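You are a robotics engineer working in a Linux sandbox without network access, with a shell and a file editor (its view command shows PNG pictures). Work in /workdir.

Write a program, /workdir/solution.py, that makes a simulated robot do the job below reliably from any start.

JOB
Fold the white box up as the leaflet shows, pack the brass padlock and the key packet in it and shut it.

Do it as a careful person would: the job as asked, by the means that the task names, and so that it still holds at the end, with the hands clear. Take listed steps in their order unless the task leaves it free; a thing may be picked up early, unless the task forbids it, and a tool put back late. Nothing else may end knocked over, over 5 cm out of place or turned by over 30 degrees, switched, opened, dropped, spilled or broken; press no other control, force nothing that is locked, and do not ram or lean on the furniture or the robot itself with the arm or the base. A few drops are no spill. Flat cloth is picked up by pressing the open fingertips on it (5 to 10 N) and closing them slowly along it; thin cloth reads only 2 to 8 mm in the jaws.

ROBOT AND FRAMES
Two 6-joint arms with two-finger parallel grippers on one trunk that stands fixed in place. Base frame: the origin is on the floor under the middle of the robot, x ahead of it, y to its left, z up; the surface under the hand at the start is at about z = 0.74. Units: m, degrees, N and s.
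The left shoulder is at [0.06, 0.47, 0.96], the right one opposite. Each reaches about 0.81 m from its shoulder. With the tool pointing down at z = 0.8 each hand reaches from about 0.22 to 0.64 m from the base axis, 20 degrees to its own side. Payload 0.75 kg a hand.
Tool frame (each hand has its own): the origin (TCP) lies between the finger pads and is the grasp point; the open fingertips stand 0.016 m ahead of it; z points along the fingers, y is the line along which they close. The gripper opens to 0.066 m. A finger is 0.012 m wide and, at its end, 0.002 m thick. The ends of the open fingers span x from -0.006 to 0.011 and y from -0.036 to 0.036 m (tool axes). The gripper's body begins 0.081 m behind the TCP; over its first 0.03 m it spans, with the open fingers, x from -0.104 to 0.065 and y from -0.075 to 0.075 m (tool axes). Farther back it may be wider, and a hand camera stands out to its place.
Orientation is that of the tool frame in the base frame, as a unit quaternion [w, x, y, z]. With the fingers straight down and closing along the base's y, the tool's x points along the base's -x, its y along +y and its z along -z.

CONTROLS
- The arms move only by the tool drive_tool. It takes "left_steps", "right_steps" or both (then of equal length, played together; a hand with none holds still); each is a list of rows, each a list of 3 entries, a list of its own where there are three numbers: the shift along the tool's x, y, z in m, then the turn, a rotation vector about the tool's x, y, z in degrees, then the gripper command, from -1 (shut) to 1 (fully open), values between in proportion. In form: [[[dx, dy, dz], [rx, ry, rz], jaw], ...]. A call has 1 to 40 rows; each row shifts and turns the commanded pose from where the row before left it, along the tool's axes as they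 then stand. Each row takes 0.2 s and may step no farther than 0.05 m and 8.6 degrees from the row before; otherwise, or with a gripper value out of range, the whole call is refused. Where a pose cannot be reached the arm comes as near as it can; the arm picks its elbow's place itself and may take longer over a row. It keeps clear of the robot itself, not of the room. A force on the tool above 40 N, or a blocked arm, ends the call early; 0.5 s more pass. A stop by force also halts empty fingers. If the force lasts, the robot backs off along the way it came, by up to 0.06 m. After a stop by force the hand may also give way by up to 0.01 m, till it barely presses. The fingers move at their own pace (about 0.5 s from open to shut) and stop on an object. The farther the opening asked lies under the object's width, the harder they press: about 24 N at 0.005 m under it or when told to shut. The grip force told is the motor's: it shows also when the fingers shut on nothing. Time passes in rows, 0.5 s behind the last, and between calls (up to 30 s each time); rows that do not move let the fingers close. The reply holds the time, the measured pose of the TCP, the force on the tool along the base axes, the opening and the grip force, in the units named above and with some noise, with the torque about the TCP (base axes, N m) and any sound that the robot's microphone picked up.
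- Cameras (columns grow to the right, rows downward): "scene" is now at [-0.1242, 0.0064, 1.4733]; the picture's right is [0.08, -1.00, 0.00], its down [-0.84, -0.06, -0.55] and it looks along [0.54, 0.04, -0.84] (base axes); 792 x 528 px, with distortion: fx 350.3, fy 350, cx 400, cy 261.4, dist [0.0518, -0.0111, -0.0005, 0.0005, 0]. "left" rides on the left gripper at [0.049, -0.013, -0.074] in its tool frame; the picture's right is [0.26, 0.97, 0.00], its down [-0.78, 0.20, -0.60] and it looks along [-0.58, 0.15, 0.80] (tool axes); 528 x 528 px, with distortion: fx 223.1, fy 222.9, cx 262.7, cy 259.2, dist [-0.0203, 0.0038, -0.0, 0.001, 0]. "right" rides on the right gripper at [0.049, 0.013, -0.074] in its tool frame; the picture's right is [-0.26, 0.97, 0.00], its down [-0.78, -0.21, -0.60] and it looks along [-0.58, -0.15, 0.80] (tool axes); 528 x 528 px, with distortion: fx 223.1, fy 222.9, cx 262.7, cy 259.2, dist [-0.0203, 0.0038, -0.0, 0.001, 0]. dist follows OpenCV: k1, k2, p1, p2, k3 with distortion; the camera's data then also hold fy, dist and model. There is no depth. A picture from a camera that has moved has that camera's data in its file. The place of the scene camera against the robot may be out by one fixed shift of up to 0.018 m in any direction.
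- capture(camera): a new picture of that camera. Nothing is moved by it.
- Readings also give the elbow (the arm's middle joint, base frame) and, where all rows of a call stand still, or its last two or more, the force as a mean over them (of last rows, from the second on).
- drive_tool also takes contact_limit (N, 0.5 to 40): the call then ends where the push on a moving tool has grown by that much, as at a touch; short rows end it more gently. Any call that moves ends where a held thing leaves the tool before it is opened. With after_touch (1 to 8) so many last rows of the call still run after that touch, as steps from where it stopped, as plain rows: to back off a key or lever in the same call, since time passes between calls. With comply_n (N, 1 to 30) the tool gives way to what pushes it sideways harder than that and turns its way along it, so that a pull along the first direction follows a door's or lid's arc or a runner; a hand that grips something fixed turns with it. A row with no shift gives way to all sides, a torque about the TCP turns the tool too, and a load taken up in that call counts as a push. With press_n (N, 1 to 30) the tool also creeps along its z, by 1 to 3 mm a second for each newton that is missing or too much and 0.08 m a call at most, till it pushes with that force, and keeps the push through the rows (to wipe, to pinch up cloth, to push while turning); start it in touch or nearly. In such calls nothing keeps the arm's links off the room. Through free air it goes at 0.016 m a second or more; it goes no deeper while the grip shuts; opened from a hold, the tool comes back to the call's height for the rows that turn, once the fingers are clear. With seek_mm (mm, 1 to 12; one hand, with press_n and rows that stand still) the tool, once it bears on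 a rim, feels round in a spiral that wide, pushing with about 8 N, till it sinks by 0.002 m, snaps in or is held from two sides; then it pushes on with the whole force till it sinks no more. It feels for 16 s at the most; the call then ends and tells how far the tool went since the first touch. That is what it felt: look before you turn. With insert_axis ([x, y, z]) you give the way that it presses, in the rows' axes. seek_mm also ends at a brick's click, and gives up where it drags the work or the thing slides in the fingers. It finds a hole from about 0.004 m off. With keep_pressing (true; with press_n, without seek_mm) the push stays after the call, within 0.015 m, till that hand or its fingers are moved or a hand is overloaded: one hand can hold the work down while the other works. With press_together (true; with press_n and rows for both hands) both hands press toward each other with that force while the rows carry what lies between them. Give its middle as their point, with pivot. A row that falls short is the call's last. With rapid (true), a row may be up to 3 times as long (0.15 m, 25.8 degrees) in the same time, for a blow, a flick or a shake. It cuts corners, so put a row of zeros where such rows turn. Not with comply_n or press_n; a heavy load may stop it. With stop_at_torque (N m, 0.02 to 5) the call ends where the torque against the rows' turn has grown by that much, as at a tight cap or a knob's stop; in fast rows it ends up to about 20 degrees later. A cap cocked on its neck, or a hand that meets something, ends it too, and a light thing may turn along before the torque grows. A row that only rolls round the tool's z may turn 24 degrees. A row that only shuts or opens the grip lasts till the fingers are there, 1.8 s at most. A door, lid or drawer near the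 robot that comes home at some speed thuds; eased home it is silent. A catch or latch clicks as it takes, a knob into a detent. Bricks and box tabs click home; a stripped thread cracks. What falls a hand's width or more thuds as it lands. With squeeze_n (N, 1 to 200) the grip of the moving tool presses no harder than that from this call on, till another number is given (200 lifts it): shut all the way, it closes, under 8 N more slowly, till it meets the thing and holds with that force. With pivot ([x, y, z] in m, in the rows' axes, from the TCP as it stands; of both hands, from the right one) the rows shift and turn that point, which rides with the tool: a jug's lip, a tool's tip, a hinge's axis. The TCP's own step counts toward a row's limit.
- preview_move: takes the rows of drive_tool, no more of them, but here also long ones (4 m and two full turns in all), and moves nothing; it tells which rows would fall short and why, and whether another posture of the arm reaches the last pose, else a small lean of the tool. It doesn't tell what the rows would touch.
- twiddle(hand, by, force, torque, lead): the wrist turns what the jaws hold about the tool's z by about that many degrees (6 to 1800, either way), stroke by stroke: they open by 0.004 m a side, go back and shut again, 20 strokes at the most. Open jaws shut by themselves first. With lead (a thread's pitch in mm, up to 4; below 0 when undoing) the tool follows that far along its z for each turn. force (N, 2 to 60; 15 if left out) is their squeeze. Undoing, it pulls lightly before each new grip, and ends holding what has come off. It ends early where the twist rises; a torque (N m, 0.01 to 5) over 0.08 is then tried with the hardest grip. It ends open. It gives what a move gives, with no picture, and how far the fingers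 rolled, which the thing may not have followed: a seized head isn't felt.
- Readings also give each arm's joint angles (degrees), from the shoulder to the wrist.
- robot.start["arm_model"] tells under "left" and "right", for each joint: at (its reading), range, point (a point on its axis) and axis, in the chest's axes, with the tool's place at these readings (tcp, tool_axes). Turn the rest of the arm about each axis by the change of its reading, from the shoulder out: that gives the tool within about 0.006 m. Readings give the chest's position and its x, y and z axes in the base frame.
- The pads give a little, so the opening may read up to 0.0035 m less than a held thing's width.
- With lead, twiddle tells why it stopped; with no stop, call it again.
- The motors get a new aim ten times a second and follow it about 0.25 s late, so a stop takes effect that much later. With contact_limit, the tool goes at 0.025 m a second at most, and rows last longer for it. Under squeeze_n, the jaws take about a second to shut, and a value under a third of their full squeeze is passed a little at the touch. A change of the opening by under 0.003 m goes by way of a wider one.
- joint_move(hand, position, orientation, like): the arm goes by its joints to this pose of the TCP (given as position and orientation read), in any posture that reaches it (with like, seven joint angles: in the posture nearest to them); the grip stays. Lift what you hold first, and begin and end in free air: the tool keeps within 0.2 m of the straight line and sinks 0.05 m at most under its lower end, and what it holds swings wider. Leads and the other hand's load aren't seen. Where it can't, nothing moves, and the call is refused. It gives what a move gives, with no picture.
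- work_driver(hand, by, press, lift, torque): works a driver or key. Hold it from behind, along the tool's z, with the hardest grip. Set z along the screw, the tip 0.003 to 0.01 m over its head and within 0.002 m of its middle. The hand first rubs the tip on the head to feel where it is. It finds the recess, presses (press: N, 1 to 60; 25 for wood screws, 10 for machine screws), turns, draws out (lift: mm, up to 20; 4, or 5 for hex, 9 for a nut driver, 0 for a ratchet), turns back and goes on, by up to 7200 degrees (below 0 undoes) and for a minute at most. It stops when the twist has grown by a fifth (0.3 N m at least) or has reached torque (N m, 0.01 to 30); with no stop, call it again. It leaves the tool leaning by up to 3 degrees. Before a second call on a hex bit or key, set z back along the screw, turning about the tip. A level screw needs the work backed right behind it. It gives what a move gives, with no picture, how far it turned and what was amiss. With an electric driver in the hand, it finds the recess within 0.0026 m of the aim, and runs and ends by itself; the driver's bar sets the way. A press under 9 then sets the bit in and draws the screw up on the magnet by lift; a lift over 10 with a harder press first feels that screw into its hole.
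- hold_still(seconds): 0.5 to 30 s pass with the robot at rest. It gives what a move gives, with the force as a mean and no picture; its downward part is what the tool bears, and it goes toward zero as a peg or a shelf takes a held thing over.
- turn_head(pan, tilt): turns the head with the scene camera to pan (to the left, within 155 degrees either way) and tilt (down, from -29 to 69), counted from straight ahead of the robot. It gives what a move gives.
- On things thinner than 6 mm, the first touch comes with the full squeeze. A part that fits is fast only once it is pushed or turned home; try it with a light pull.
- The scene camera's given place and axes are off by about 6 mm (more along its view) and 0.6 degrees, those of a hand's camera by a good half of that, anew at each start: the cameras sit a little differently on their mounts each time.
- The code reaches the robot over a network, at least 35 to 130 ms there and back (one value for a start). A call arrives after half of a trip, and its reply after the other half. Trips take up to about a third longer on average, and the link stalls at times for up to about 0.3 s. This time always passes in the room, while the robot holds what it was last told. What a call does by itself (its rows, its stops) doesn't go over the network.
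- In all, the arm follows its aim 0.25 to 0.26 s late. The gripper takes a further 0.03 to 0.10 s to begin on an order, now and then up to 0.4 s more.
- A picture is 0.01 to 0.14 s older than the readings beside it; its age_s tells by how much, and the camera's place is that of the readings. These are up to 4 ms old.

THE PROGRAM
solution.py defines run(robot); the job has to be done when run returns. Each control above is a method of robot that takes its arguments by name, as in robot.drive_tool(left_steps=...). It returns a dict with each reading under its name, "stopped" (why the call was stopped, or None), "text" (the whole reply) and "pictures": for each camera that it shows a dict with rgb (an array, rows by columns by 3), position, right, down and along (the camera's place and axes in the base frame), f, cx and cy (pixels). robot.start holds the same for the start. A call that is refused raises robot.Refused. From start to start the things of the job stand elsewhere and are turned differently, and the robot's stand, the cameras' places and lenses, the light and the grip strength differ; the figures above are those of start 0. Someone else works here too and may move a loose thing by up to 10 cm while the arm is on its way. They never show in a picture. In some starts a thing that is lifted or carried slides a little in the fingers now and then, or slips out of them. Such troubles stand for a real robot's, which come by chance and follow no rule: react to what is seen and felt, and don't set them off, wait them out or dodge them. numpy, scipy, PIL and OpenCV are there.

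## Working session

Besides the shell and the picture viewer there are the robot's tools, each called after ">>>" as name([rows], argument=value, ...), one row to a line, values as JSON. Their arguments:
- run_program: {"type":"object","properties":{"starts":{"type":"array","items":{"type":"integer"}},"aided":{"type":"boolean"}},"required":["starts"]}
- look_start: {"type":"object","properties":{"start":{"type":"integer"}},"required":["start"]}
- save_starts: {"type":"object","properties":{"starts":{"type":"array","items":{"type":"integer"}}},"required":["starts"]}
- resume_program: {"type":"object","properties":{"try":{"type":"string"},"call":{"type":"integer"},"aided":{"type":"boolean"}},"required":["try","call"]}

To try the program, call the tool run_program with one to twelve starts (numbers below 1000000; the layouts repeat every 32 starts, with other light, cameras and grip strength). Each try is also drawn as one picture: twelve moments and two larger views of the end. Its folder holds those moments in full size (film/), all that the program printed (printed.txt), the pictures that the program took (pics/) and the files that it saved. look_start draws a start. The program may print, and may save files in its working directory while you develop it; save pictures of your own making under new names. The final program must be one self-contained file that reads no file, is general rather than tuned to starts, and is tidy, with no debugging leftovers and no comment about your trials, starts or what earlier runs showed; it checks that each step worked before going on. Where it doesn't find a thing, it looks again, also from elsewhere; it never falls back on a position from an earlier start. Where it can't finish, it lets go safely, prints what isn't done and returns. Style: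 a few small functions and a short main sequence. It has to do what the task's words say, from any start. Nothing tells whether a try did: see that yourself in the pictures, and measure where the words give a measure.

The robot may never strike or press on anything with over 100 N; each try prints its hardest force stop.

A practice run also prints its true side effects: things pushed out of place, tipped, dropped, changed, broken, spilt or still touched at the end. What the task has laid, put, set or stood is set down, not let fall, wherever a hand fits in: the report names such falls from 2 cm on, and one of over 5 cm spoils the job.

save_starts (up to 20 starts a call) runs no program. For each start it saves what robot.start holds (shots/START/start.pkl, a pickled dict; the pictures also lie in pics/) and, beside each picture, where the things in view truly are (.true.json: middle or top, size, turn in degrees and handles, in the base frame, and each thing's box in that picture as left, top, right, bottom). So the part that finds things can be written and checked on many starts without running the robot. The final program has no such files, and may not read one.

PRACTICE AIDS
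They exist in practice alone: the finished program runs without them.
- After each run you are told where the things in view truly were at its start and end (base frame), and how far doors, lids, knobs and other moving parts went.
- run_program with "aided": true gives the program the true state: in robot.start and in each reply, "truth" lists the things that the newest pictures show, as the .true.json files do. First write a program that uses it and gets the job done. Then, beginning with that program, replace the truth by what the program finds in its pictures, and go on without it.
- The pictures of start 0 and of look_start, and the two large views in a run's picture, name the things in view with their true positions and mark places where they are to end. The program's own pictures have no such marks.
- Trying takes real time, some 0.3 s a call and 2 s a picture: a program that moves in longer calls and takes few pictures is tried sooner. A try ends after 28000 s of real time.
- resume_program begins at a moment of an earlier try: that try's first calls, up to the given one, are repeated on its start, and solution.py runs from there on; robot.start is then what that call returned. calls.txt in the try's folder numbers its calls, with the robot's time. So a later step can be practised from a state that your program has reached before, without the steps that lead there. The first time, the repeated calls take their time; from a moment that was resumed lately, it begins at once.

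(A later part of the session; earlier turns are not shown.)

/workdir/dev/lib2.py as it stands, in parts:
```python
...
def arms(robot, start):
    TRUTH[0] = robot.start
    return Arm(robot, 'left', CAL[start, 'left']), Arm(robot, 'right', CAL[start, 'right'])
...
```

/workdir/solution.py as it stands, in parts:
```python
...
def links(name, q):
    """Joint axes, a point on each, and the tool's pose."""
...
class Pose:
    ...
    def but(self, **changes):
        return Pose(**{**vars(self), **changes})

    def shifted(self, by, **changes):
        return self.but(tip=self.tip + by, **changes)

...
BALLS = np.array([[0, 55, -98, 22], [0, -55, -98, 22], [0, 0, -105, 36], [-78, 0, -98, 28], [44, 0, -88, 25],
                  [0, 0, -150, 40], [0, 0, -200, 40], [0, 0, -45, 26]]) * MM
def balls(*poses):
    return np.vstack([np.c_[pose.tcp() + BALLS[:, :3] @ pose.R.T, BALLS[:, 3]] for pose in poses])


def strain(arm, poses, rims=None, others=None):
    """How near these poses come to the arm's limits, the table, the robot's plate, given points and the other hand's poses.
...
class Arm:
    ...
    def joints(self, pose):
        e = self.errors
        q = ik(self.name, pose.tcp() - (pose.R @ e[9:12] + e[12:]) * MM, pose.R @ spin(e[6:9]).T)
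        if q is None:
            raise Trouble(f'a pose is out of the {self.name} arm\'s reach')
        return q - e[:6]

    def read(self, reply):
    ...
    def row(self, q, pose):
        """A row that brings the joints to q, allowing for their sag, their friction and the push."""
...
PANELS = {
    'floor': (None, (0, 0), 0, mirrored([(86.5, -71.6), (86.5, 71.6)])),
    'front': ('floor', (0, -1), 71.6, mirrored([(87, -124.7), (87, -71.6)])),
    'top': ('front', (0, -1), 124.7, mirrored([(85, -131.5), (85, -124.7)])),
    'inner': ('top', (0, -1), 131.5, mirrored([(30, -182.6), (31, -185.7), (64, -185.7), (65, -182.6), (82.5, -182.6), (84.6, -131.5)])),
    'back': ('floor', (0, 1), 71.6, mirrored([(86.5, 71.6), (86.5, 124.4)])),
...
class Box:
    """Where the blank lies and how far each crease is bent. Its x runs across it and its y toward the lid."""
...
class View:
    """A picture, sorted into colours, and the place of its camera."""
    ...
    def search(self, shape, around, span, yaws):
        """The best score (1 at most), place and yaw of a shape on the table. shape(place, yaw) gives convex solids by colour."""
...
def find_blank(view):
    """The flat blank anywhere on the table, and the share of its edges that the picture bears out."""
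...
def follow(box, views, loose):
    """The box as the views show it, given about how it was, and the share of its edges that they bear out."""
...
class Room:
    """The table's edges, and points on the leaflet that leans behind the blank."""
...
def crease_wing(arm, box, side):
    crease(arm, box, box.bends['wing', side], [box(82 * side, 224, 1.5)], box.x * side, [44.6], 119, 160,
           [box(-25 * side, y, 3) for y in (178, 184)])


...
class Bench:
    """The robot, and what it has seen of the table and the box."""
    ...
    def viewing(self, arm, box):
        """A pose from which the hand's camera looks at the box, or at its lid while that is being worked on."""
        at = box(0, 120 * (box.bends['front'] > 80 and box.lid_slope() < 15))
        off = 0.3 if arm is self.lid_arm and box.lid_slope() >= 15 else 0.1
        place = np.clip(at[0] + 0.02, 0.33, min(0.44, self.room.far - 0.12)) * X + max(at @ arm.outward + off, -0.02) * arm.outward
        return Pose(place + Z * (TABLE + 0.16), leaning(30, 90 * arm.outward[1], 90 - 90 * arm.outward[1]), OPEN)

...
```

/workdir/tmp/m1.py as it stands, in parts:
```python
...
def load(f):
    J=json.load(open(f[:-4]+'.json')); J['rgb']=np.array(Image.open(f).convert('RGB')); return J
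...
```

>>> run_program(starts=[47,48,52,53,56,57,58,61,62,63,35,42], aided=true)

```text
start 47: the simulator could not run this start; take another

start 48: the program ran to its end; ended at 1094 s after 359 calls; force stops 0; side effects: none; picture: runs/083_start48/film.png
truly, at the start (base frame, m): white box middle [0.379, -0.054, 0.741], turned 176.0 degrees; brass padlock middle [0.349, 0.253, 0.748], turned 178.0 degrees; white box inside top [0.379, -0.056, 0.743], turned 176.0 degrees; key packet middle [0.455, 0.24, 0.748], turned -109.0 degrees; white box right side middle [0.266, -0.046, 0.741], turned to -0.0 degrees (shut 90.0, open 0.0); white box inner wall middle [0.39, 0.103, 0.741], turned to -0.0 degrees (shut 90.0, open 0.0); white box right back ear middle [0.259, -0.143, 0.741], turned to 0.0 degrees (shut 90.0, open 0.0); white box right front ear middle [0.273, 0.051, 0.741], turned to -0.0 degrees (shut 90.0, open 0.0); white box wall top middle [0.388, 0.074, 0.741], turned to -0.0 degrees (shut 90.0, open 0.0); white box back wall middle [0.372, -0.152, 0.741], turned to -0.0 degrees (shut 90.0, open 0.0); white box front wall middle [0.386, 0.044, 0.741], turned to -0.0 degrees (shut 90.0, open 0.0); white box right lid wing middle [0.263, -0.241, 0.741], turned to 0.0 degrees (shut 90.0, open 0.0); white box left front ear middle [0.499, 0.035, 0.741], turned to -0.0 degrees (shut 90.0, open 0.0); white box lid middle [0.365, -0.245, 0.741], turned to -0.0 degrees (shut 90.0, open 0.0); white box left side middle [0.492, -0.063, 0.741], turned to -0.0 degrees (shut 90.0, open 0.0); white box left back ear middle [0.485, -0.16, 0.741], turned to 0.0 degrees (shut 90.0, open 0.0)
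truly, at the end (base frame, m): lever key middle [0.316, 0.627, 0.781], turned -90.0 degrees; cover screw middle [0.313, 0.657, 0.765], turned 90.0 degrees; cover screw middle [0.313, 0.683, 0.765], turned 90.0 degrees; lock cover middle [0.413, 0.763, 0.747], turned -93.0 degrees; deadbolt middle [0.314, 0.793, 0.749], turned -86.0 degrees; white box wall top middle [0.382, 0.108, 0.795], turned to 87.2 degrees (shut 90.0, open 0.0); white box front wall middle [0.382, 0.112, 0.768], turned to 89.5 degrees (shut 90.0, open 0.0); white box inner wall middle [0.382, 0.105, 0.769], turned to 92.0 degrees (shut 90.0, open 0.0); white box lid flap middle [0.382, 0.1, 0.77], turned to 86.3 degrees (shut 90.0, open 0.0)
truly, parts that move: white box right side turns from 90 (shut) to 0 (open) degrees: -0 at the start, -0 to 156.9 on the way, 90.7 at the end; white box inner wall turns from 90 (shut) to 0 (open) degrees: -0 at the start, -0.1 to 109.1 on the way, 92 at the end; white box right back ear turns from 90 (shut) to 0 (open) degrees: 0 at the start, -62.9 to 162 on the way, 89.5 at the end; white box right front ear turns from 90 (shut) to 0 (open) degrees: -0 at the start, -65.5 to 159.9 on the way, 89.6 at the end; white box wall top turns from 90 (shut) to 0 (open) degrees: -0 at the start, -0.1 to 87.3 on the way, 87.2 at the end; white box back wall turns from 90 (shut) to 0 (open) degrees: -0 at the start, -0.5 to 90.7 on the way, 87.7 at the end; white box front wall turns from 90 (shut) to 0 (open) degrees: -0 at the start, -0.1 to 90.5 on the way, 89.5 at the end; white box right lid wing turns from 90 (shut) to 0 (open) degrees: 0 at the start, 0 to 160.9 on the way, 94.9 at the end
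END t1094 box 382 40 180  R=91 L=91 rf=90 lf=90 rb=90 lb=90 F=90 T=87 I=92 B=88 lid=94 rw=95 lw=98 flap=86

start 52: the program ran to its end; ended at 1194 s after 361 calls; force stops 0; side effects: none; picture: runs/083_start52/film.png
truly, at the start (base frame, m): white box middle [0.399, 0.023, 0.741], turned 164.0 degrees; brass padlock middle [0.59, 0.288, 0.748], turned -133.0 degrees; white box inside top [0.398, 0.022, 0.743], turned 164.0 degrees; key packet middle [0.344, 0.291, 0.748], turned -25.0 degrees; white box right side middle [0.29, 0.054, 0.741], turned to -0.0 degrees (shut 90.0, open 0.0); white box right back ear middle [0.263, -0.04, 0.741], turned to 0.0 degrees (shut 90.0, open 0.0); white box back wall middle [0.372, -0.071, 0.741], turned to -0.0 degrees (shut 90.0, open 0.0); white box right front ear middle [0.317, 0.148, 0.741], turned to -0.0 degrees (shut 90.0, open 0.0); white box right lid wing middle [0.248, -0.136, 0.741], turned to 0.0 degrees (shut 90.0, open 0.0); white box front wall middle [0.425, 0.118, 0.741], turned to -0.0 degrees (shut 90.0, open 0.0); white box lid middle [0.347, -0.161, 0.741], turned to -0.0 degrees (shut 90.0, open 0.0); white box wall top middle [0.434, 0.147, 0.741], turned to -0.0 degrees (shut 90.0, open 0.0); white box left side middle [0.508, -0.007, 0.741], turned to -0.0 degrees (shut 90.0, open 0.0); white box left back ear middle [0.481, -0.101, 0.741], turned to 0.0 degrees (shut 90.0, open 0.0); white box inner wall middle [0.442, 0.175, 0.741], turned to -0.0 degrees (shut 90.0, open 0.0); white box left lid wing middle [0.444, -0.191, 0.741], turned to 0.0 degrees (shut 90.0, open 0.0)
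truly, at the end (base frame, m): lever key middle [0.366, 0.677, 0.781], turned -90.0 degrees; white box wall top middle [0.379, 0.11, 0.794], turned to 90.7 degrees (shut 90.0, open 0.0); white box front wall middle [0.379, 0.113, 0.768], turned to 89.5 degrees (shut 90.0, open 0.0); white box inner wall middle [0.379, 0.106, 0.768], turned to 88.5 degrees (shut 90.0, open 0.0); lock cover middle [0.463, 0.813, 0.747], turned -93.0 degrees; white box lid flap middle [0.379, 0.101, 0.771], turned to 86.8 degrees (shut 90.0, open 0.0)
truly, parts that move: white box right side turns from 90 (shut) to 0 (open) degrees: -0 at the start, -0 to 158.5 on the way, 90.3 at the end; white box right back ear turns from 90 (shut) to 0 (open) degrees: 0 at the start, -70.6 to 163.3 on the way, 89.8 at the end; white box back wall turns from 90 (shut) to 0 (open) degrees: -0 at the start, -0.5 to 90.6 on the way, 87.7 at the end; white box right front ear turns from 90 (shut) to 0 (open) degrees: -0 at the start, -70.6 to 159.9 on the way, 89.6 at the end; white box right lid wing turns from 90 (shut) to 0 (open) degrees: 0 at the start, 0 to 160.1 on the way, 94.9 at the end; white box front wall turns from 90 (shut) to 0 (open) degrees: -0 at the start, -0.1 to 90.1 on the way, 89.5 at the end; white box lid turns from 90 (shut) to 0 (open) degrees: -0 at the start, -0.3 to 93 on the way, 93 at the end; white box wall top turns from 90 (shut) to 0 (open) degrees: -0 at the start, -0 to 90.8 on the way, 90.7 at the end
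END t1194 box 378 41 180  R=90 L=90 rf=90 lf=90 rb=90 lb=90 F=90 T=91 I=88 B=88 lid=93 rw=95 lw=96 flap=87

start 53: the program ran to its end; ended at 1078 s after 344 calls; force stops 0; side effects: none; picture: runs/083_start53/film.png
truly, at the start (base frame, m): white box middle [0.421, -0.107, 0.741], turned 168.0 degrees; brass padlock middle [0.319, 0.169, 0.748], turned -52.0 degrees; white box inside top [0.421, -0.109, 0.743], turned 168.0 degrees; key packet middle [0.491, 0.233, 0.748], turned 107.0 degrees; white box right back ear middle [0.291, -0.18, 0.741], turned to 0.0 degrees (shut 90.0, open 0.0); white box right side middle [0.311, -0.084, 0.741], turned to -0.0 degrees (shut 90.0, open 0.0); white box inner wall middle [0.454, 0.047, 0.741], turned to -0.0 degrees (shut 90.0, open 0.0); white box back wall middle [0.401, -0.203, 0.741], turned to -0.0 degrees (shut 90.0, open 0.0); white box wall top middle [0.448, 0.018, 0.741], turned to -0.0 degrees (shut 90.0, open 0.0); white box right lid wing middle [0.282, -0.277, 0.741], turned to 0.0 degrees (shut 90.0, open 0.0); white box right front ear middle [0.331, 0.011, 0.741], turned to -0.0 degrees (shut 90.0, open 0.0); white box lid middle [0.382, -0.294, 0.741], turned to -0.0 degrees (shut 90.0, open 0.0); white box front wall middle [0.441, -0.011, 0.741], turned to -0.0 degrees (shut 90.0, open 0.0); white box left back ear middle [0.512, -0.226, 0.741], turned to 0.0 degrees (shut 90.0, open 0.0); white box left side middle [0.532, -0.13, 0.741], turned to -0.0 degrees (shut 90.0, open 0.0); white box left lid wing middle [0.482, -0.318, 0.741], turned to 0.0 degrees (shut 90.0, open 0.0)
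truly, at the end (base frame, m): lever key middle [0.316, 0.577, 0.781], turned -90.0 degrees; cover screw middle [0.313, 0.607, 0.765], turned 90.0 degrees; cover screw middle [0.313, 0.633, 0.765], turned 90.0 degrees; lock cover middle [0.413, 0.713, 0.747], turned -93.0 degrees; deadbolt middle [0.314, 0.743, 0.749], turned -86.0 degrees; yellow screwdriver middle [0.513, 0.748, 0.755], turned -88.0 degrees; white box wall top middle [0.388, 0.111, 0.794], turned to 94.5 degrees (shut 90.0, open 0.0); keyhole curtain middle [0.376, 0.822, 0.749], turned -65.0 degrees; white box front wall middle [0.388, 0.114, 0.768], turned to 89.5 degrees (shut 90.0, open 0.0); white box inner wall middle [0.388, 0.107, 0.768], turned to 84.7 degrees (shut 90.0, open 0.0); white box lid flap middle [0.388, 0.103, 0.769], turned to 86.3 degrees (shut 90.0, open 0.0); stock carton middle [0.7, 0.51, 0.785], turned -95.0 degrees
truly, parts that move: white box right back ear turns from 90 (shut) to 0 (open) degrees: 0 at the start, -62 to 162 on the way, 90.6 at the end; white box right side turns from 90 (shut) to 0 (open) degrees: -0 at the start, -0 to 156.8 on the way, 90.5 at the end; white box inner wall turns from 90 (shut) to 0 (open) degrees: -0 at the start, -0.3 to 109.1 on the way, 84.7 at the end; white box back wall turns from 90 (shut) to 0 (open) degrees: -0 at the start, -0.3 to 90.6 on the way, 87.8 at the end; white box wall top turns from 90 (shut) to 0 (open) degrees: -0 at the start, -0.2 to 94.6 on the way, 94.5 at the end; white box right lid wing turns from 90 (shut) to 0 (open) degrees: 0 at the start, 0 to 162.6 on the way, 96 at the end; white box right front ear turns from 90 (shut) to 0 (open) degrees: -0 at the start, -65.2 to 158.8 on the way, 89.6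 at the end; white box lid turns from 90 (shut) to 0 (open) degrees: -0 at the start, -0.4 to 93.5 on the way, 93.5 at the end
END t1078 box 387 42 179  R=90 L=90 rf=90 lf=90 rb=91 lb=90 F=90 T=94 I=85 B=88 lid=94 rw=96 lw=98 flap=86

start 56: the program ran to its end; ended at 1202 s after 398 calls; force stops 1, the hardest at 40 N; side effects: none; picture: runs/083_start56/film.png
truly, at the start (base frame, m): white box middle [0.402, -0.167, 0.741], turned -166.0 degrees; brass padlock middle [0.406, 0.044, 0.748], turned -169.0 degrees; white box inside top [0.402, -0.168, 0.743], turned -166.0 degrees; key packet middle [0.564, 0.034, 0.748], turned 105.0 degrees; white box right side middle [0.292, -0.193, 0.741], turned to -0.0 degrees (shut 90.0, open 0.0); white box back wall middle [0.425, -0.262, 0.741], turned to -0.0 degrees (shut 90.0, open 0.0); white box right back ear middle [0.315, -0.288, 0.741], turned to 0.0 degrees (shut 90.0, open 0.0); white box front wall middle [0.379, -0.071, 0.741], turned to -0.0 degrees (shut 90.0, open 0.0); white box right front ear middle [0.269, -0.098, 0.741], turned to -0.0 degrees (shut 90.0, open 0.0); white box left side middle [0.512, -0.14, 0.741], turned to -0.0 degrees (shut 90.0, open 0.0); white box wall top middle [0.372, -0.042, 0.741], turned to -0.0 degrees (shut 90.0, open 0.0); white box left back ear middle [0.535, -0.235, 0.741], turned to 0.0 degrees (shut 90.0, open 0.0); white box lid middle [0.447, -0.353, 0.741], turned to 0.0 degrees (shut 90.0, open 0.0); white box right lid wing middle [0.348, -0.38, 0.741], turned to 0.0 degrees (shut 90.0, open 0.0); white box inner wall middle [0.365, -0.013, 0.741], turned to -0.0 degrees (shut 90.0, open 0.0); white box left front ear middle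 [0.489, -0.045, 0.741], turned to -0.0 degrees (shut 90.0, open 0.0)
truly, at the end (base frame, m): lever key middle [0.366, 0.477, 0.781], turned -90.0 degrees; deadbolt middle [0.364, 0.643, 0.749], turned -86.0 degrees; lock cover middle [0.463, 0.613, 0.747], turned -93.0 degrees; keyhole curtain middle [0.426, 0.722, 0.749], turned -65.0 degrees; yellow screwdriver middle [0.563, 0.648, 0.755], turned -88.0 degrees; white box wall top middle [0.379, 0.114, 0.795], turned to 84.4 degrees (shut 90.0, open 0.0); white box front wall middle [0.379, 0.117, 0.768], turned to 89.5 degrees (shut 90.0, open 0.0); white box inner wall middle [0.379, 0.11, 0.769], turned to 94.8 degrees (shut 90.0, open 0.0); white box lid flap middle [0.379, 0.106, 0.769], turned to 85.9 degrees (shut 90.0, open 0.0)
truly, parts that move: white box right side turns from 90 (shut) to 0 (open) degrees: -0 at the start, -0 to 152.4 on the way, 90.7 at the end; white box back wall turns from 90 (shut) to 0 (open) degrees: -0 at the start, -0.7 to 90.6 on the way, 87.7 at the end; white box right back ear turns from 90 (shut) to 0 (open) degrees: 0 at the start, -48.4 to 164.6 on the way, 89.5 at the end; white box front wall turns from 90 (shut) to 0 (open) degrees: -0 at the start, -0.1 to 90.5 on the way, 89.5 at the end; white box right front ear turns from 90 (shut) to 0 (open) degrees: -0 at the start, -50.4 to 160 on the way, 89.6 at the end; white box left side turns from 90 (shut) to 0 (open) degrees: -0 at the start, -0 to 151.9 on the way, 91 at the end; white box wall top turns from 90 (shut) to 0 (open) degrees: -0 at the start, -0.1 to 84.4 on the way, 84.4 at the end; white box left back ear turns from 90 (shut) to 0 (open) degrees: 0 at the start, -42.5 to 162.7 on the way,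 89.5 at the end
END t1202 box 381 46 182  R=91 L=91 rf=90 lf=90 rb=90 lb=90 F=90 T=84 I=95 B=88 lid=94 rw=94 lw=96 flap=86

start 57: the program ran to its end; ended at 1097 s after 355 calls; force stops 0; side effects: none; picture: runs/083_start57/film.png
truly, at the start (base frame, m): white box middle [0.483, -0.154, 0.741], turned 171.0 degrees; brass padlock middle [0.364, 0.105, 0.748], turned -178.0 degrees; white box inside top [0.483, -0.156, 0.743], turned 171.0 degrees; key packet middle [0.477, 0.213, 0.748], turned 158.0 degrees; white box right side middle [0.371, -0.137, 0.741], turned to -0.0 degrees (shut 90.0, open 0.0); white box right back ear middle [0.357, -0.233, 0.741], turned to 0.0 degrees (shut 90.0, open 0.0); white box right front ear middle [0.386, -0.04, 0.741], turned to -0.0 degrees (shut 90.0, open 0.0); white box back wall middle [0.468, -0.251, 0.741], turned to -0.0 degrees (shut 90.0, open 0.0); white box front wall middle [0.498, -0.057, 0.741], turned to -0.0 degrees (shut 90.0, open 0.0); white box right lid wing middle [0.353, -0.331, 0.741], turned to 0.0 degrees (shut 90.0, open 0.0); white box wall top middle [0.503, -0.027, 0.741], turned to -0.0 degrees (shut 90.0, open 0.0); white box inner wall middle [0.507, 0.002, 0.741], turned to -0.0 degrees (shut 90.0, open 0.0); white box lid middle [0.454, -0.343, 0.741], turned to -0.0 degrees (shut 90.0, open 0.0); white box left side middle [0.595, -0.171, 0.741], turned to -0.0 degrees (shut 90.0, open 0.0); white box left back ear middle [0.58, -0.268, 0.741], turned to 0.0 degrees (shut 90.0, open 0.0); white box left front ear middle [0.61, -0.075, 0.741], turned to -0.0 degrees (shut 90.0, open 0.0)
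truly, at the end (base frame, m): lever key middle [0.416, 0.527, 0.781], turned -90.0 degrees; deadbolt middle [0.414, 0.693, 0.749], turned -86.0 degrees; lock cover middle [0.513, 0.663, 0.747], turned -93.0 degrees; keyhole curtain middle [0.476, 0.772, 0.749], turned -65.0 degrees; white box wall top middle [0.392, 0.106, 0.795], turned to 80.4 degrees (shut 90.0, open 0.0); white box front wall middle [0.392, 0.11, 0.768], turned to 89.5 degrees (shut 90.0, open 0.0); white box inner wall middle [0.392, 0.103, 0.77], turned to 98.8 degrees (shut 90.0, open 0.0)
truly, parts that move: white box right side turns from 90 (shut) to 0 (open) degrees: -0 at the start, -0 to 156.8 on the way, 90.3 at the end; white box right back ear turns from 90 (shut) to 0 (open) degrees: 0 at the start, -62.2 to 161.2 on the way, 90.7 at the end; white box right front ear turns from 90 (shut) to 0 (open) degrees: -0 at the start, -65.1 to 159.3 on the way, 89.6 at the end; white box back wall turns from 90 (shut) to 0 (open) degrees: -0 at the start, -0.4 to 90.6 on the way, 87.8 at the end; white box front wall turns from 90 (shut) to 0 (open) degrees: -0 at the start, -0.1 to 90.6 on the way, 89.5 at the end; white box right lid wing turns from 90 (shut) to 0 (open) degrees: 0 at the start, 0 to 161.6 on the way, 95.9 at the end; white box wall top turns from 90 (shut) to 0 (open) degrees: -0 at the start, -0.4 to 80.4 on the way, 80.4 at the end; white box inner wall turns from 90 (shut) to 0 (open) degrees: -0 at the start, -0.3 to 109.9 on the way, 98.8 at the end
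END t1097 box 392 38 179  R=90 L=90 rf=90 lf=90 rb=91 lb=90 F=90 T=80 I=99 B=88 lid=93 rw=96 lw=96 flap=87

start 58: the simulator could not run this start; take another

start 61: the simulator could not run this start; take another

start 62: the simulator could not run this start; take another

start 63: the program did not end by itself; ended at 103 s after 60 calls; force stops 0; side effects: none; picture: runs/083_start63/film.png
truly, at the start (base frame, m): white box middle [0.387, 0.004, 0.741], turned 163.0 degrees; brass padlock middle [0.308, 0.218, 0.748], turned -47.0 degrees; white box inside top [0.387, 0.002, 0.743], turned 163.0 degrees; key packet middle [0.538, 0.212, 0.748], turned -152.0 degrees; white box back wall middle [0.358, -0.09, 0.741], turned to -0.0 degrees (shut 90.0, open 0.0); white box right back ear middle [0.25, -0.056, 0.741], turned to 0.0 degrees (shut 90.0, open 0.0); white box lid middle [0.331, -0.179, 0.741], turned to 0.0 degrees (shut 90.0, open 0.0); white box right side middle [0.279, 0.037, 0.741], turned to -0.0 degrees (shut 90.0, open 0.0); white box left back ear middle [0.466, -0.123, 0.741], turned to 0.0 degrees (shut 90.0, open 0.0); white box right lid wing middle [0.232, -0.152, 0.741], turned to 0.0 degrees (shut 90.0, open 0.0); white box left side middle [0.495, -0.03, 0.741], turned to -0.0 degrees (shut 90.0, open 0.0); white box left lid wing middle [0.427, -0.212, 0.741], turned to 0.0 degrees (shut 90.0, open 0.0); white box front wall middle [0.416, 0.098, 0.741], turned to -0.0 degrees (shut 90.0, open 0.0); white box right front ear middle [0.308, 0.13, 0.741], turned to -0.0 degrees (shut 90.0, open 0.0); white box lid flap middle [0.305, -0.264, 0.741], turned to 0.0 degrees (shut 90.0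, open 0.0); white box wall top middle [0.425, 0.126, 0.741], turned to -0.0 degrees (shut 90.0, open 0.0)
truly, at the end (base frame, m): white box middle [0.387, 0.004, 0.741], turned 163.0 degrees; brass padlock middle [0.308, 0.218, 0.748], turned -47.0 degrees; white box inside top [0.387, 0.002, 0.743], turned 163.0 degrees; key packet middle [0.538, 0.212, 0.748], turned -152.0 degrees; lever key middle [0.316, 0.527, 0.781], turned -90.0 degrees; lock cover middle [0.413, 0.663, 0.747], turned -93.0 degrees; white box lid flap middle [0.305, -0.264, 0.741], turned to 0.0 degrees (shut 90.0, open 0.0); deadbolt middle [0.314, 0.693, 0.749], turned -86.0 degrees; white box left lid wing middle [0.427, -0.212, 0.741], turned to 0.0 degrees (shut 90.0, open 0.0); keyhole curtain middle [0.376, 0.772, 0.749], turned -65.0 degrees; white box lid middle [0.331, -0.179, 0.741], turned to 0.0 degrees (shut 90.0, open 0.0); yellow screwdriver middle [0.513, 0.698, 0.755], turned -88.0 degrees; white box right lid wing middle [0.232, -0.152, 0.741], turned to 0.0 degrees (shut 90.0, open 0.0); white box right front ear middle [0.308, 0.13, 0.741], turned to -0.0 degrees (shut 90.0, open 0.0); white box inner wall middle [0.433, 0.154, 0.741], turned to -0.0 degrees (shut 90.0, open 0.0)
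truly, parts that move: white box back wall turns from 90 (shut) to 0 (open) degrees: -0 at the start, -0 to -0 on the way, -0 at the end; white box right back ear turns from 90 (shut) to 0 (open) degrees: 0 at the start, 0 to 0 on the way, 0 at the end; white box lid turns from 90 (shut) to 0 (open) degrees: 0 at the start, 0 to 0 on the way, 0 at the end; white box right side turns from 90 (shut) to 0 (open) degrees: -0 at the start, -0 to -0 on the way, -0 at the end; white box left back ear turns from 90 (shut) to 0 (open) degrees: 0 at the start, 0 to 0 on the way, 0 at the end; white box right lid wing turns from 90 (shut) to 0 (open) degrees: 0 at the start, 0 to 0 on the way, 0 at the end; white box left side turns from 90 (shut) to 0 (open) degrees: -0 at the start, -0 to -0 on the way, -0 at the end; white box left lid wing turns from 90 (shut) to 0 (open) degrees: 0 at the start, 0 to 0 on the way, 0 at the end

start 35: the program did not end by itself; ended at 94 s after 56 calls; force stops 0; side effects: none; picture: runs/083_start35/film.png
truly, at the start (base frame, m): white box middle [0.465, -0.177, 0.741], turned -12.0 degrees; brass padlock middle [0.383, 0.188, 0.748], turned -121.0 degrees; white box inside top [0.465, -0.176, 0.743], turned -12.0 degrees; key packet middle [0.607, 0.177, 0.748], turned -143.0 degrees; white box left side middle [0.354, -0.154, 0.741], turned to -0.0 degrees (shut 90.0, open 0.0); white box left back ear middle [0.375, -0.058, 0.741], turned to 0.0 degrees (shut 90.0, open 0.0); white box left front ear middle [0.334, -0.249, 0.741], turned to -0.0 degrees (shut 90.0, open 0.0); white box left lid wing middle [0.405, 0.034, 0.741], turned to 0.0 degrees (shut 90.0, open 0.0); white box back wall middle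 [0.485, -0.081, 0.741], turned to -0.0 degrees (shut 90.0, open 0.0); white box lid middle [0.505, 0.01, 0.741], turned to 0.0 degrees (shut 90.0, open 0.0); white box front wall middle [0.445, -0.273, 0.741], turned to -0.0 degrees (shut 90.0, open 0.0); white box wall top middle [0.439, -0.303, 0.741], turned to -0.0 degrees (shut 90.0, open 0.0); white box lid flap middle [0.523, 0.096, 0.741], turned to 0.0 degrees (shut 90.0, open 0.0); white box inner wall middle [0.432, -0.331, 0.741], turned to -0.0 degrees (shut 90.0, open 0.0); white box right side middle [0.576, -0.201, 0.741], turned to -0.0 degrees (shut 90.0, open 0.0); white box right back ear middle [0.596, -0.105, 0.741], turned to 0.0 degrees (shut 90.0, open 0.0)
truly, at the end (base frame, m): white box middle [0.465, -0.177, 0.741], turned -12.0 degrees; brass padlock middle [0.383, 0.188, 0.748], turned -121.0 degrees; white box inside top [0.465, -0.176, 0.743], turned -12.0 degrees; key packet middle [0.607, 0.177, 0.748], turned -143.0 degrees; lever key middle [0.416, 0.527, 0.781], turned -90.0 degrees; white box inner wall middle [0.432, -0.331, 0.741], turned to -0.0 degrees (shut 90.0, open 0.0); white box wall top middle [0.439, -0.303, 0.741], turned to -0.0 degrees (shut 90.0, open 0.0); white box left front ear middle [0.334, -0.249, 0.741], turned to -0.0 degrees (shut 90.0, open 0.0); white box front wall middle [0.445, -0.273, 0.741], turned to -0.0 degrees (shut 90.0, open 0.0); deadbolt middle [0.414, 0.693, 0.749], turned -86.0 degrees; lock cover middle [0.513, 0.663, 0.747], turned -93.0 degrees; white box right front ear middle [0.555, -0.296, 0.741], turned to -0.0 degrees (shut 90.0, open 0.0); white box left side middle [0.354, -0.154, 0.741], turned to -0.0 degrees (shut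 90.0, open 0.0); keyhole curtain middle [0.476, 0.772, 0.749], turned -65.0 degrees
truly, parts that move: white box left side turns from 90 (shut) to 0 (open) degrees: -0 at the start, -0 to -0 on the way, -0 at the end; white box left back ear turns from 90 (shut) to 0 (open) degrees: 0 at the start, 0 to 0 on the way, 0 at the end; white box left front ear turns from 90 (shut) to 0 (open) degrees: -0 at the start, -0 to -0 on the way, -0 at the end; white box left lid wing turns from 90 (shut) to 0 (open) degrees: 0 at the start, 0 to 0 on the way, 0 at the end; white box back wall turns from 90 (shut) to 0 (open) degrees: -0 at the start, -0 to -0 on the way, -0 at the end; white box lid turns from 90 (shut) to 0 (open) degrees: 0 at the start, 0 to 0 on the way, 0 at the end; white box front wall turns from 90 (shut) to 0 (open) degrees: -0 at the start, -0 to -0 on the way, -0 at the end; white box wall top turns from 90 (shut) to 0 (open) degrees: -0 at the start, -0 to -0 on the way, -0 at the end

start 42: the program ran to its end; ended at 993 s after 333 calls; force stops 0; side effects: none; picture: runs/083_start42/film.png
truly, at the start (base frame, m): white box middle [0.364, -0.126, 0.741], turned -17.0 degrees; brass padlock middle [0.559, 0.128, 0.748], turned -108.0 degrees; white box inside top [0.364, -0.125, 0.743], turned -17.0 degrees; key packet middle [0.355, 0.209, 0.748], turned 56.0 degrees; white box lid flap middle [0.445, 0.141, 0.741], turned to 0.0 degrees (shut 90.0, open 0.0); white box left lid wing middle [0.323, 0.089, 0.741], turned to 0.0 degrees (shut 90.0, open 0.0); white box lid middle [0.419, 0.057, 0.741], turned to 0.0 degrees (shut 90.0, open 0.0); white box right lid wing middle [0.518, 0.03, 0.741], turned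 to 0.0 degrees (shut 90.0, open 0.0); white box left back ear middle [0.284, 0.0, 0.741], turned to 0.0 degrees (shut 90.0, open 0.0); white box back wall middle [0.392, -0.032, 0.741], turned to -0.0 degrees (shut 90.0, open 0.0); white box left side middle [0.255, -0.094, 0.741], turned to -0.0 degrees (shut 90.0, open 0.0); white box left front ear middle [0.227, -0.187, 0.741], turned to -0.0 degrees (shut 90.0, open 0.0); white box right back ear middle [0.5, -0.066, 0.741], turned to 0.0 degrees (shut 90.0, open 0.0); white box front wall middle [0.335, -0.22, 0.741], turned to -0.0 degrees (shut 90.0, open 0.0); white box wall top middle [0.326, -0.249, 0.741], turned to -0.0 degrees (shut 90.0, open 0.0); white box inner wall middle [0.318, -0.277, 0.741], turned to -0.0 degrees (shut 90.0, open 0.0)
truly, at the end (base frame, m): white box middle [0.353, -0.121, 0.742], turned 0.0 degrees; brass padlock middle [0.331, -0.369, 0.748], turned 0.0 degrees; white box inside top [0.353, -0.119, 0.743], turned 0.0 degrees; key packet middle [0.448, -0.383, 0.748], turned 0.0 degrees; white box wall top middle [0.353, -0.189, 0.795], turned to 89.5 degrees (shut 90.0, open 0.0); white box right back ear middle [0.409, -0.054, 0.768], turned to 93.9 degrees (shut 90.0, open 0.0); white box right side middle [0.439, -0.12, 0.768], turned to 90.3 degrees (shut 90.0, open 0.0); white box inner wall middle [0.353, -0.185, 0.768], turned to 89.7 degrees (shut 90.0, open 0.0); white box left back ear middle [0.295, -0.054, 0.768], turned to 92.5 degrees (shut 90.0, open 0.0); white box front wall middle [0.353, -0.192, 0.768], turned to 89.5 degrees (shut 90.0, open 0.0); white box right front ear middle [0.41, -0.189, 0.768], turned to 89.6 degrees (shut 90.0, open 0.0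); white box lid middle [0.352, 0.071, 0.741], turned to 0.1 degrees (shut 90.0, open 0.0); white box left side middle [0.266, -0.121, 0.768], turned to 90.4 degrees (shut 90.0, open 0.0); white box lid flap middle [0.351, 0.159, 0.742], turned to 0.4 degrees (shut 90.0, open 0.0); white box back wall middle [0.352, -0.022, 0.742], turned to -0.1 degrees (shut 90.0, open 0.0); white box right lid wing middle [0.454, 0.074, 0.742], turned to 0.7 degrees (shut 90.0, open 0.0)
truly, parts that move: white box lid flap turns from 90 (shut) to 0 (open) degrees: 0 at the start, 0 to 0.4 on the way, 0.4 at the end; white box left lid wing turns from 90 (shut) to 0 (open) degrees: 0 at the start, 0 to 0.5 on the way, 0.5 at the end; white box lid turns from 90 (shut) to 0 (open) degrees: 0 at the start, -0.3 to 0.1 on the way, 0.1 at the end; white box right lid wing turns from 90 (shut) to 0 (open) degrees: 0 at the start, 0 to 0.7 on the way, 0.7 at the end; white box left back ear turns from 90 (shut) to 0 (open) degrees: 0 at the start, -65.8 to 159 on the way, 92.5 at the end; white box back wall turns from 90 (shut) to 0 (open) degrees: -0 at the start, -0.6 to 0.4 on the way, -0.1 at the end; white box left side turns from 90 (shut) to 0 (open) degrees: -0 at the start, -0 to 157 on the way, 90.4 at the end; white box left front ear turns from 90 (shut) to 0 (open) degrees: -0 at the start, -61.8 to 160.5 on the way, 89.6 at the end
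FAILED the panel ('wing', 1) would not stay folded t990 box 353 -121 0  R=90 L=90 rf=90 lf=90 rb=94 lb=92 F=90 T=90 I=90
```

```bash
cd /workdir; free -m; nproc; ls runs | grep 083; for s in 63 35; do echo "== $s"; ls runs/083_start$s; cat runs/083_start$s/printed.txt | tail -5; tail -3 runs/083_start$s/calls.txt | cut -c1-150; done; echo; cut -c1-170 runs/083_start42/log.txt | tail -32
```

```text
               total        used        free      shared  buff/cache   available
Mem:            3987         270        3817          13          46        3716
Swap:              0           0           0
2
083_start35
083_start42
083_start47
083_start48
083_start52
083_start53
083_start56
083_start57
083_start58
083_start61
083_start62
083_start63
== 63
calls.txt
film
film.png
pics
printed.txt
solution.py
58 99.1 s capture
59 102.5 s drive_tool
60 102.6 s capture
== 35
calls.txt
film
film.png
pics
printed.txt
solution.py
54 89.2 s capture
55 93.8 s drive_tool
56 93.9 s capture

  off 1 1st(-2 T=18 I=18) 2nd(-4 F=3.5 T=23.5 I=20.1) T=34 I=23 [33. 41.] held F=2 T=36 [33. 41.] F[ -9. -14.   5.]
  creased t786 box 377 -19 359  T=17 I=9 r e[ 1 -2  0] r[0 0 0] F[-6 -2  5] g0.0/17
  over  F=90.6 T=31.3 I=17.2 r e[-1  1  1] r[0 0 0] F[-6 -6  6] g56.3/1
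  tight t798 box 377 -20 359  F=88.8 T=80.9 I=86.2 r e[0 3 0] r[1 0 0] F[ 7  7 -6] g18.4/18
  tight  F=90.0 T=70.3 I=109.8 r e[-1 -2  2] r[0 0 0] F[10 10 -2] g8.5/21
  ! 806.3 heard: click, click
  slid  F=90.0 T=80.2 I=100.2 r e[ 0 -2 -1] r[0 0 0] F[ 2  1 26] g8.5/21
  free t810 box 377 -21 358  F=89.6 T=79.8 I=99.3 r e[-2 -4 -4] r[-1  0  0] F[-2 -3 -2] g0.0/15
  pressed  F=89.5 T=89.5 I=89.7 r e[ 0 -2  2] r[0 0 0] F[ 2  2 -6] g0.0/14
look#265 0.92 t820 box 375 -18 358  d[2 0] 0.4 rf=90(+4) lf=90(+4) F=90(-2) T=90(-2) I=90(+2) 
look#273 0.92 t842 box 354 -118 0  d[1 0] -0.1  
crease_wing ('wing', 1)
  ! 854.9 right hand out of reach, approached as far as the arm can: row 3 (row 3: the arm would meet the robot's body; 
  TROUBLE crease_wing the arms were stopped: out of reach t855 box 354 -118 0  -
look#285 0.92 t870 box 353 -119 0  d[2 1] 0.1  
crease_wing ('wing', 1)
  ! 884.8 right hand out of reach, approached as far as the arm can: row 3 (row 3: the arm would meet the robot's body; 
  TROUBLE crease_wing the arms were stopped: out of reach t885 box 353 -119 0  -
look#297 0.93 t900 box 353 -120 0  d[1 0] 0.2  
crease_wing ('wing', 1)
  ! 914.5 right hand out of reach, approached as far as the arm can: row 3 (row 3: the arm would meet the robot's body; 
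  TROUBLE crease_wing the arms were stopped: out of reach t914 box 353 -120 0  -
look#309 0.92 t929 box 353 -120 0  d[1 0] 0.2  
crease_wing ('wing', 1)
  ! 946.6 right hand out of reach, approached as far as the arm can: row 3 (row 3: the arm would meet the robot's body; 
  TROUBLE crease_wing the arms were stopped: out of reach t947 box 353 -120 0  -
look#321 0.93 t962 box 353 -121 0  d[1 1] 0.1  
crease_wing ('wing', 1)
  ! 975.5 right hand out of reach, approached as far as the arm can: row 3 (row 3: the arm would meet the robot's body; 
  TROUBLE crease_wing the arms were stopped: out of reach t976 box 353 -121 0  -
look#333 0.93 t990 box 353 -121 0  d[1 1] 0.1  
FAILED the panel ('wing', 1) would not stay folded t990 box 353 -121 0  R=90 L=90 rf=90 lf=90 rb=94 lb=92 F=90 T=90 I=90 
```

```bash
cd /workdir && cut -c1-150 runs/083_start48/log.txt | grep -v "rehome" | head -70
```

```text
ready [(10, np.float64(2.6)), (10, np.float64(4.1))] t147 box 379 -54 176  [4.6 3.6] room 240 580 400
  found padlock 0.78 [350 273] 180 d[-4  0] 2
  found packet 0.80 [456 245] 160 d[-4  1] -1
  found packet 0.81 [456 245] 160 d[-4  1] -1
  found padlock 0.77 [350 273] 180 d[-4  0] 2
  found packet 0.84 [457 244] 163 d[-3  0] 2
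  grip l e[0 1 0] r[0 0 0] F[-1  1  5] g42.1/33
  found packet 0.79 [468 281] 90 d[-5  1] 2
  found padlock 0.78 [350 273] 180 d[-4  0] 2
look#79 0.99 t230 box 379 -54 176  d[0 0] 0.5  
look#87 0.98 t250 box 402 -27 176  d[0 0] 1.0  
raise_side ('side', 1)
  off -0 1st(-2 R=24) 2nd(-7 R=37) R=139 rf=-7 rb=-7 [-31.  25.] held R=157 rf=-66 rb=-63 [-35.  19.] F[ 2.  4. 20.]
look#108 0.97 t317 box 398 -22 178  d[0 1] 0.4 R=93(-0) rf=-36(-1) rb=-35(-0) 
look#117 0.96 t344 box 382 -31 179  d[0 0] 1.1 R=90(+0) 
raise_side ('side', -1)
  off 1 1st(-1 L=26) 2nd(-6 L=36) L=136 lf=-2 lb=-2 [-30.  29.] held L=152 lf=-50 lb=-44 [-32.  17.] F[ 6.  4. 18.]
look#139 0.95 t412 box 377 -27 179  d[0 0] 0.4 L=91(-0) lf=-27(-0) lb=-23(+3) 
fold_ear ('ear', 1, 1)
  pinched t443 box 378 -26 179  rb=162 r e[ 0 -2  0] r[0 0 0] F[-3 -5  1] g17.4/0
look#151 0.95 t454 box 378 -26 179  d[0 0] 1.1 rb=95(-0) 
fold_ear ('ear', 1, -1)
  pinched t481 box 379 -28 178  rf=160 l e[1 1 2] r[0 0 0] F[-1  3  3] g17.0/0
look#163 0.94 t493 box 379 -28 178  d[0 0] 1.1 rf=93(-0) l0.92[-0.5  0.8  0.2 -0.8  0.9 -4.7  0.8]
fold_ear ('ear', -1, 1)
  pinched t518 box 378 -28 178  lb=159 r e[-1 -2 -1] r[0 0 0] F[-4 -4  4] g17.7/1
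look#175 0.92 t530 box 378 -28 178  d[0 0] 0.5 lb=93(+0) 
fold_ear ('ear', -1, -1)
  pinched t557 box 375 -28 178  lf=162 l e[-2  1  0] r[0 0 0] F[-4  4  4] g16.8/0
look#187 0.91 t568 box 375 -28 178  d[0 0] 0.9 lf=94(-0) 
front
  off 1 1st(-1 T=17 I=19) 2nd(-5 F=1.8 T=22.7 I=24.9) T=27 I=34 [31. 40.] held - [31. 40.] F[-10.  17.   5.]
  creased t612 box 376 -27 178  T=12 I=16 l e[1 2 0] r[0 0 0] F[-6  5  5] g0.0/25
  over  F=83.4 T=26.9 I=34.3 l e[ 0 -2  4] r[-1  0  0] F[-5  7  7] g56.3/1
  tight t625 box 377 -27 178  F=90.0 T=71.0 I=109.1 l e[1 1 2] r[0 0 0] F[-4  8 -6] g8.0/31
  slid  F=89.9 T=72.5 I=107.7 l e[1 1 5] r[ 0 -1  0] F[-3  5 32] g8.0/30
  free  F=89.7 T=74.2 I=104.7 l e[0 1 0] r[0 0 0] F[-9 12  0] g0.0/24
  ! 638.8 heard: click, click
  pressed  F=89.5 T=87.0 I=92.2 l e[-1  3  1] r[0 0 0] F[ 0  0 -7] g0.0/24
look#207 0.95 t643 box 375 -29 178  d[1 0] 0.9 rf=90(+3) lf=90(+5) F=90(-1) T=87(+1) I=92(-0) 
look#215 0.93 t665 box 376 115 179  d[-2  0] 0.6  
crease_wing ('wing', -1)
  off 2 1st(-1 lw=28) 2nd(-5 lw=38) lw=162 [-32.  11.] held lw=165 [-33.  10.] F[2. 1. 3.]
look#230 0.94 t715 box 375 122 178  d[-2  0] 0.8 lw=98(-1) 
look#239 0.92 t737 box 397 114 178  d[-2  0] 1.0  
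crease_wing ('wing', 1)
  off -1 1st(-1 rw=19) 2nd(-3 rw=30) rw=158 [-27.  11.] held rw=160 [-28.  10.] F[-8. -4.  4.]
look#256 0.94 t789 box 391 124 178  d[-2  0] 0.8 rw=95(-0) 
crease_flap flap
  off 1 1st(-1 flap=19) 2nd(-3 flap=34) flap=112 [-14.  33.] held flap=114 [-14.  33.] F[ -3. -10.   5.]
look#271 0.95 t834 box 388 131 178  d[-2  0] 0.3 flap=63(-1) 
look#279 0.94 t855 box 383 29 179  d[-1  0] 1.0  
raise_lid back
  up t883 box 384 28 180  B=86 lid=10 r e[ 0 -1  1] r[0 0 0] F[-7 -9  2] g0.0/26
look#290 0.80 t896 box 382 31 180  d[-1  0] 0.4 B=39(+1) 
  holds padlock [0.13, 0.12, 0.15]
  holds packet [0.14, 0.25, 0.22]
  found padlock 0.78 [350 273] 180 d[-4  0] 2
  found padlock 0.74 [351 272] 177 d[-3 -1] -1
  grip l e[-1  1 -1] r[0 0 0] F[-4  2  4] g0.3/26
  TROUBLE fetch the jaws did not get the thing t925 box 382 31 180  -
look#307 0.79 t940 box 382 31 180  d[-2  0] 0.6  
  holds padlock [0.13, 0.12, 0.16]
  holds packet [0.14, 0.24, 0.22]
  found padlock 0.73 [352 359] 176 d[-5  1] 2
  found padlock 0.71 [351 358] 176 d[-6  0] 2
  grip l e[ 0 -1  1] r[0 0 0] F[-4  0  7] g39.4/33
look#321 0.79 t980 box 382 31 180  d[-2  0] 0.5  
  holds padlock [0.58, 0.68, 0.15]
  holds packet [0.19, 0.24, 0.22]
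```

```bash
cd /workdir && grep -n "" runs/083_start42/calls.txt | sed -n 272,280p; dmesg 2>/dev/null | tail -5; cat /sys/fs/cgroup/memory.events 2>/dev/null; cat /sys/fs/cgroup/memory.peak 2>/dev/null; cat > tmp/n1.py <<'EOF'
import pickle, numpy as np
G={}; exec(open('/workdir/solution.py').read(),G); globals().update(G)
st=[d for d in pickle.load(open('/workdir/runs/083_start42/data.pkl','rb')) if d['n']==273][0]['state']
class Rb: start=pickle.load(open('/workdir/shots/10/start.pkl','rb'))
b=Bench(Rb); box=Box(*st['box'])
for a,(e,m) in zip(b.arms,st['arms']): a.errors,a.mount,a.leaflet=e,m,st['room']['leaflet']; a.pose=b.viewing.__func__(type('o',(),dict(lid_arm=b.arms[0],room=type('r',(),st['room']))),a,box)
def tr(*moves,**k):
    for a,p in moves:
        q=a.joints(p); ax,pts,t,R=links(a.name,q); print(a.name,'tip',p.tip*1000,'z',p.R[:,2]*100,'y',p.R[:,1]*100,'q',q,'elbow',pts[2]*1000,'wrist',pts[3]*1000, strain(a,[p]),strain.parts); print((balls(p)*1000).round())
    raise SystemExit
G['travel']=tr
print(st['room']['near'],st['room']['far'])
crease_wing(b.arms[0],box,1)
EOF
python3 tmp/n1.py
```

```text
272:272 844.0 s capture
273:273 845.4 s capture
274:274 850.8 s drive_tool
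275:275 853.0 s drive_tool
276:276 854.9 s drive_tool
277:277 859.2 s drive_tool
278:278 861.0 s hold_still
279:279 862.6 s joint_move
280:280 864.4 s hold_still
0.24000000000000007 0.5445000000000004
right tip [331.5  59.2 755. ] z [ 51.9  48.1 -70.7] y [-51.9 -48.1 -70.7] q [ 69.6  45.3  92.2 -91.1  20.3  21. ] elbow [ 148.7 -231.  1129. ] wrist [219.3 -41.  907.8] 0.7294569202655723 [-0.1  0.7  0.   0.1  0.7 -5.4]
[[241. -19. 797.  22.]
 [298.  34. 875.  22.]
 [266.   4. 841.  36.]
 [217.  64. 836.  28.]
 [305. -20. 829.  25.]
 [243. -18. 873.  40.]
 [217. -42. 908.  40.]
 [297.  33. 798.  26.]]
left tip [493.1  65.8 755.5] z [ -9.1 -50.  -86.1] y [ 99.5  -0.2 -10.5] q [-36.   48.2  75.5 -37.5  48.   73.5] elbow [ 272.7  315.2 1116.1] wrist [474.7 168.2 950. ] 0.44407764654043863 [ 0.4  0.2  0.  -0.5 -4.5 -1.8]
[[526. 115. 856.  22.]
 [417. 115. 868.  22.]
 [472. 119. 868.  36.]
 [475.  48. 901.  28.]
 [468. 148. 831.  25.]
 [476. 141. 907.  40.]
 [481. 166. 950.  40.]
 [466.  89. 816.  26.]]
```

View /workdir/runs/083_start42/film.png

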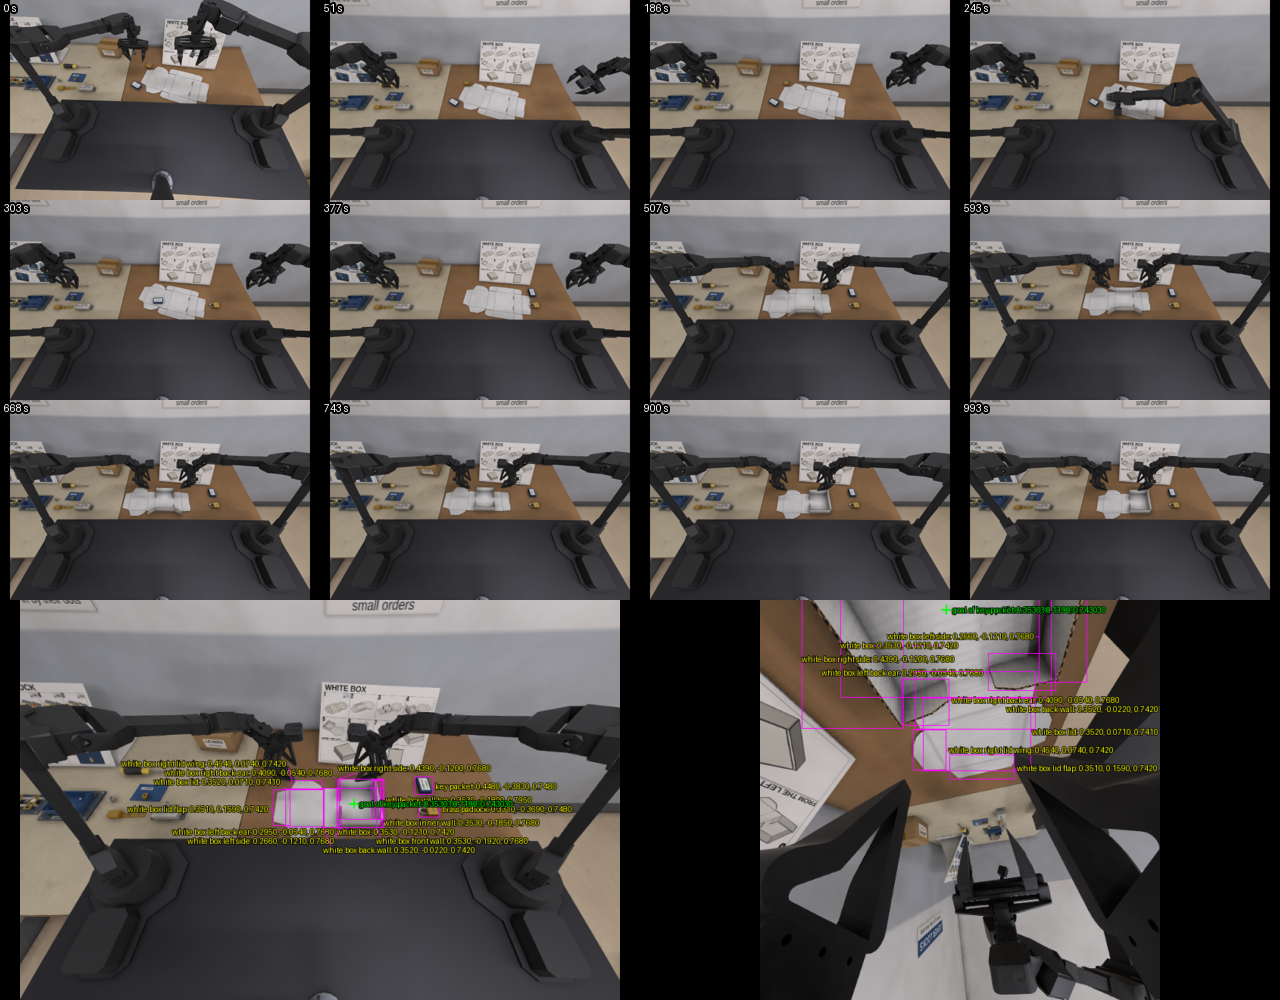

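```bash
cd /workdir && cat >> tmp/n1.py <<'EOF'
EOF
sed -i 's/^    raise SystemExit/    a,p=moves[0]; p=p.shifted(-Z*0.012,push=-18*Z); a.row(a.joints(p),p); P,R=a.aim; print("cmd",P*1000,(P+BALLS[:,:3]@R.T)*1000); a.row(a.joints(p),p.but(push=(0,0,0))); print(a.aim[0]*1000)\n    raise SystemExit/' tmp/n1.py && python3 tmp/n1.py | tail -10; ls runs/083_start63/pics | head -30 | tr '\n' ' '; cat > tmp/n2.py <<'EOF'
import pickle, numpy as np, resource, json, glob, time
from PIL import Image
G={}; exec(open('/workdir/solution.py').read(),G); globals().update(G)
def mem(t): print(t, resource.getrusage(resource.RUSAGE_SELF).ru_maxrss//1024,'MB', round(time.process_time(),1))
mem('import')
st=pickle.load(open('/workdir/shots/31/start.pkl','rb'))
v=View(st['pictures']['scene']); mem('view'); s,box=find_blank(v); mem('blank'); r=Room(v,box); mem('room')
vs=[View(st['pictures']['left']) for _ in range(20)]; mem('20 views')
find_blank(v); mem('blank')
v.search(padlock,(0.45,0),np.array([0.26,0.5]),range(0,360,10)); mem('search')
follow(box,[v,vs[0],vs[1]],list(PANELS)[1:]); mem('follow')
EOF
python3 tmp/n2.py
```

```text
 [466.  89. 816.  26.]]
cmd [318.8  42.6 733.4] [[239.  -29.  766.9]
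 [297.7  25.4 842.4]
 [264.7  -5.  809.8]
 [216.   56.1 803.7]
 [303.  -29.9 797.9]
 [241.5 -25.4 842.5]
 [215.8 -48.1 878.9]
 [295.6  22.2 766.1]]
[327.5  57.8 763.8]
000_left.json 000_left.png 000_right.json 000_right.png 000_scene.json 000_scene.png 004_scene.json 004_scene.png 007_left.json 007_left.png 010_left.json 010_left.png 014_left.json 014_left.png 018_left.json 018_left.png 021_left.json 021_left.png 025_left.json 025_left.png 027_left.json 027_left.png 031_left.json 031_left.png 034_left.json 034_left.png 037_left.json 037_left.png 041_right.json 041_right.png import 101 MB 1.1
view 139 MB 1.3
blank 166 MB 3.5
room 166 MB 3.5
20 views 394 MB 5.3
blank 427 MB 7.9
search 427 MB 8.5
follow 427 MB 41.6
```

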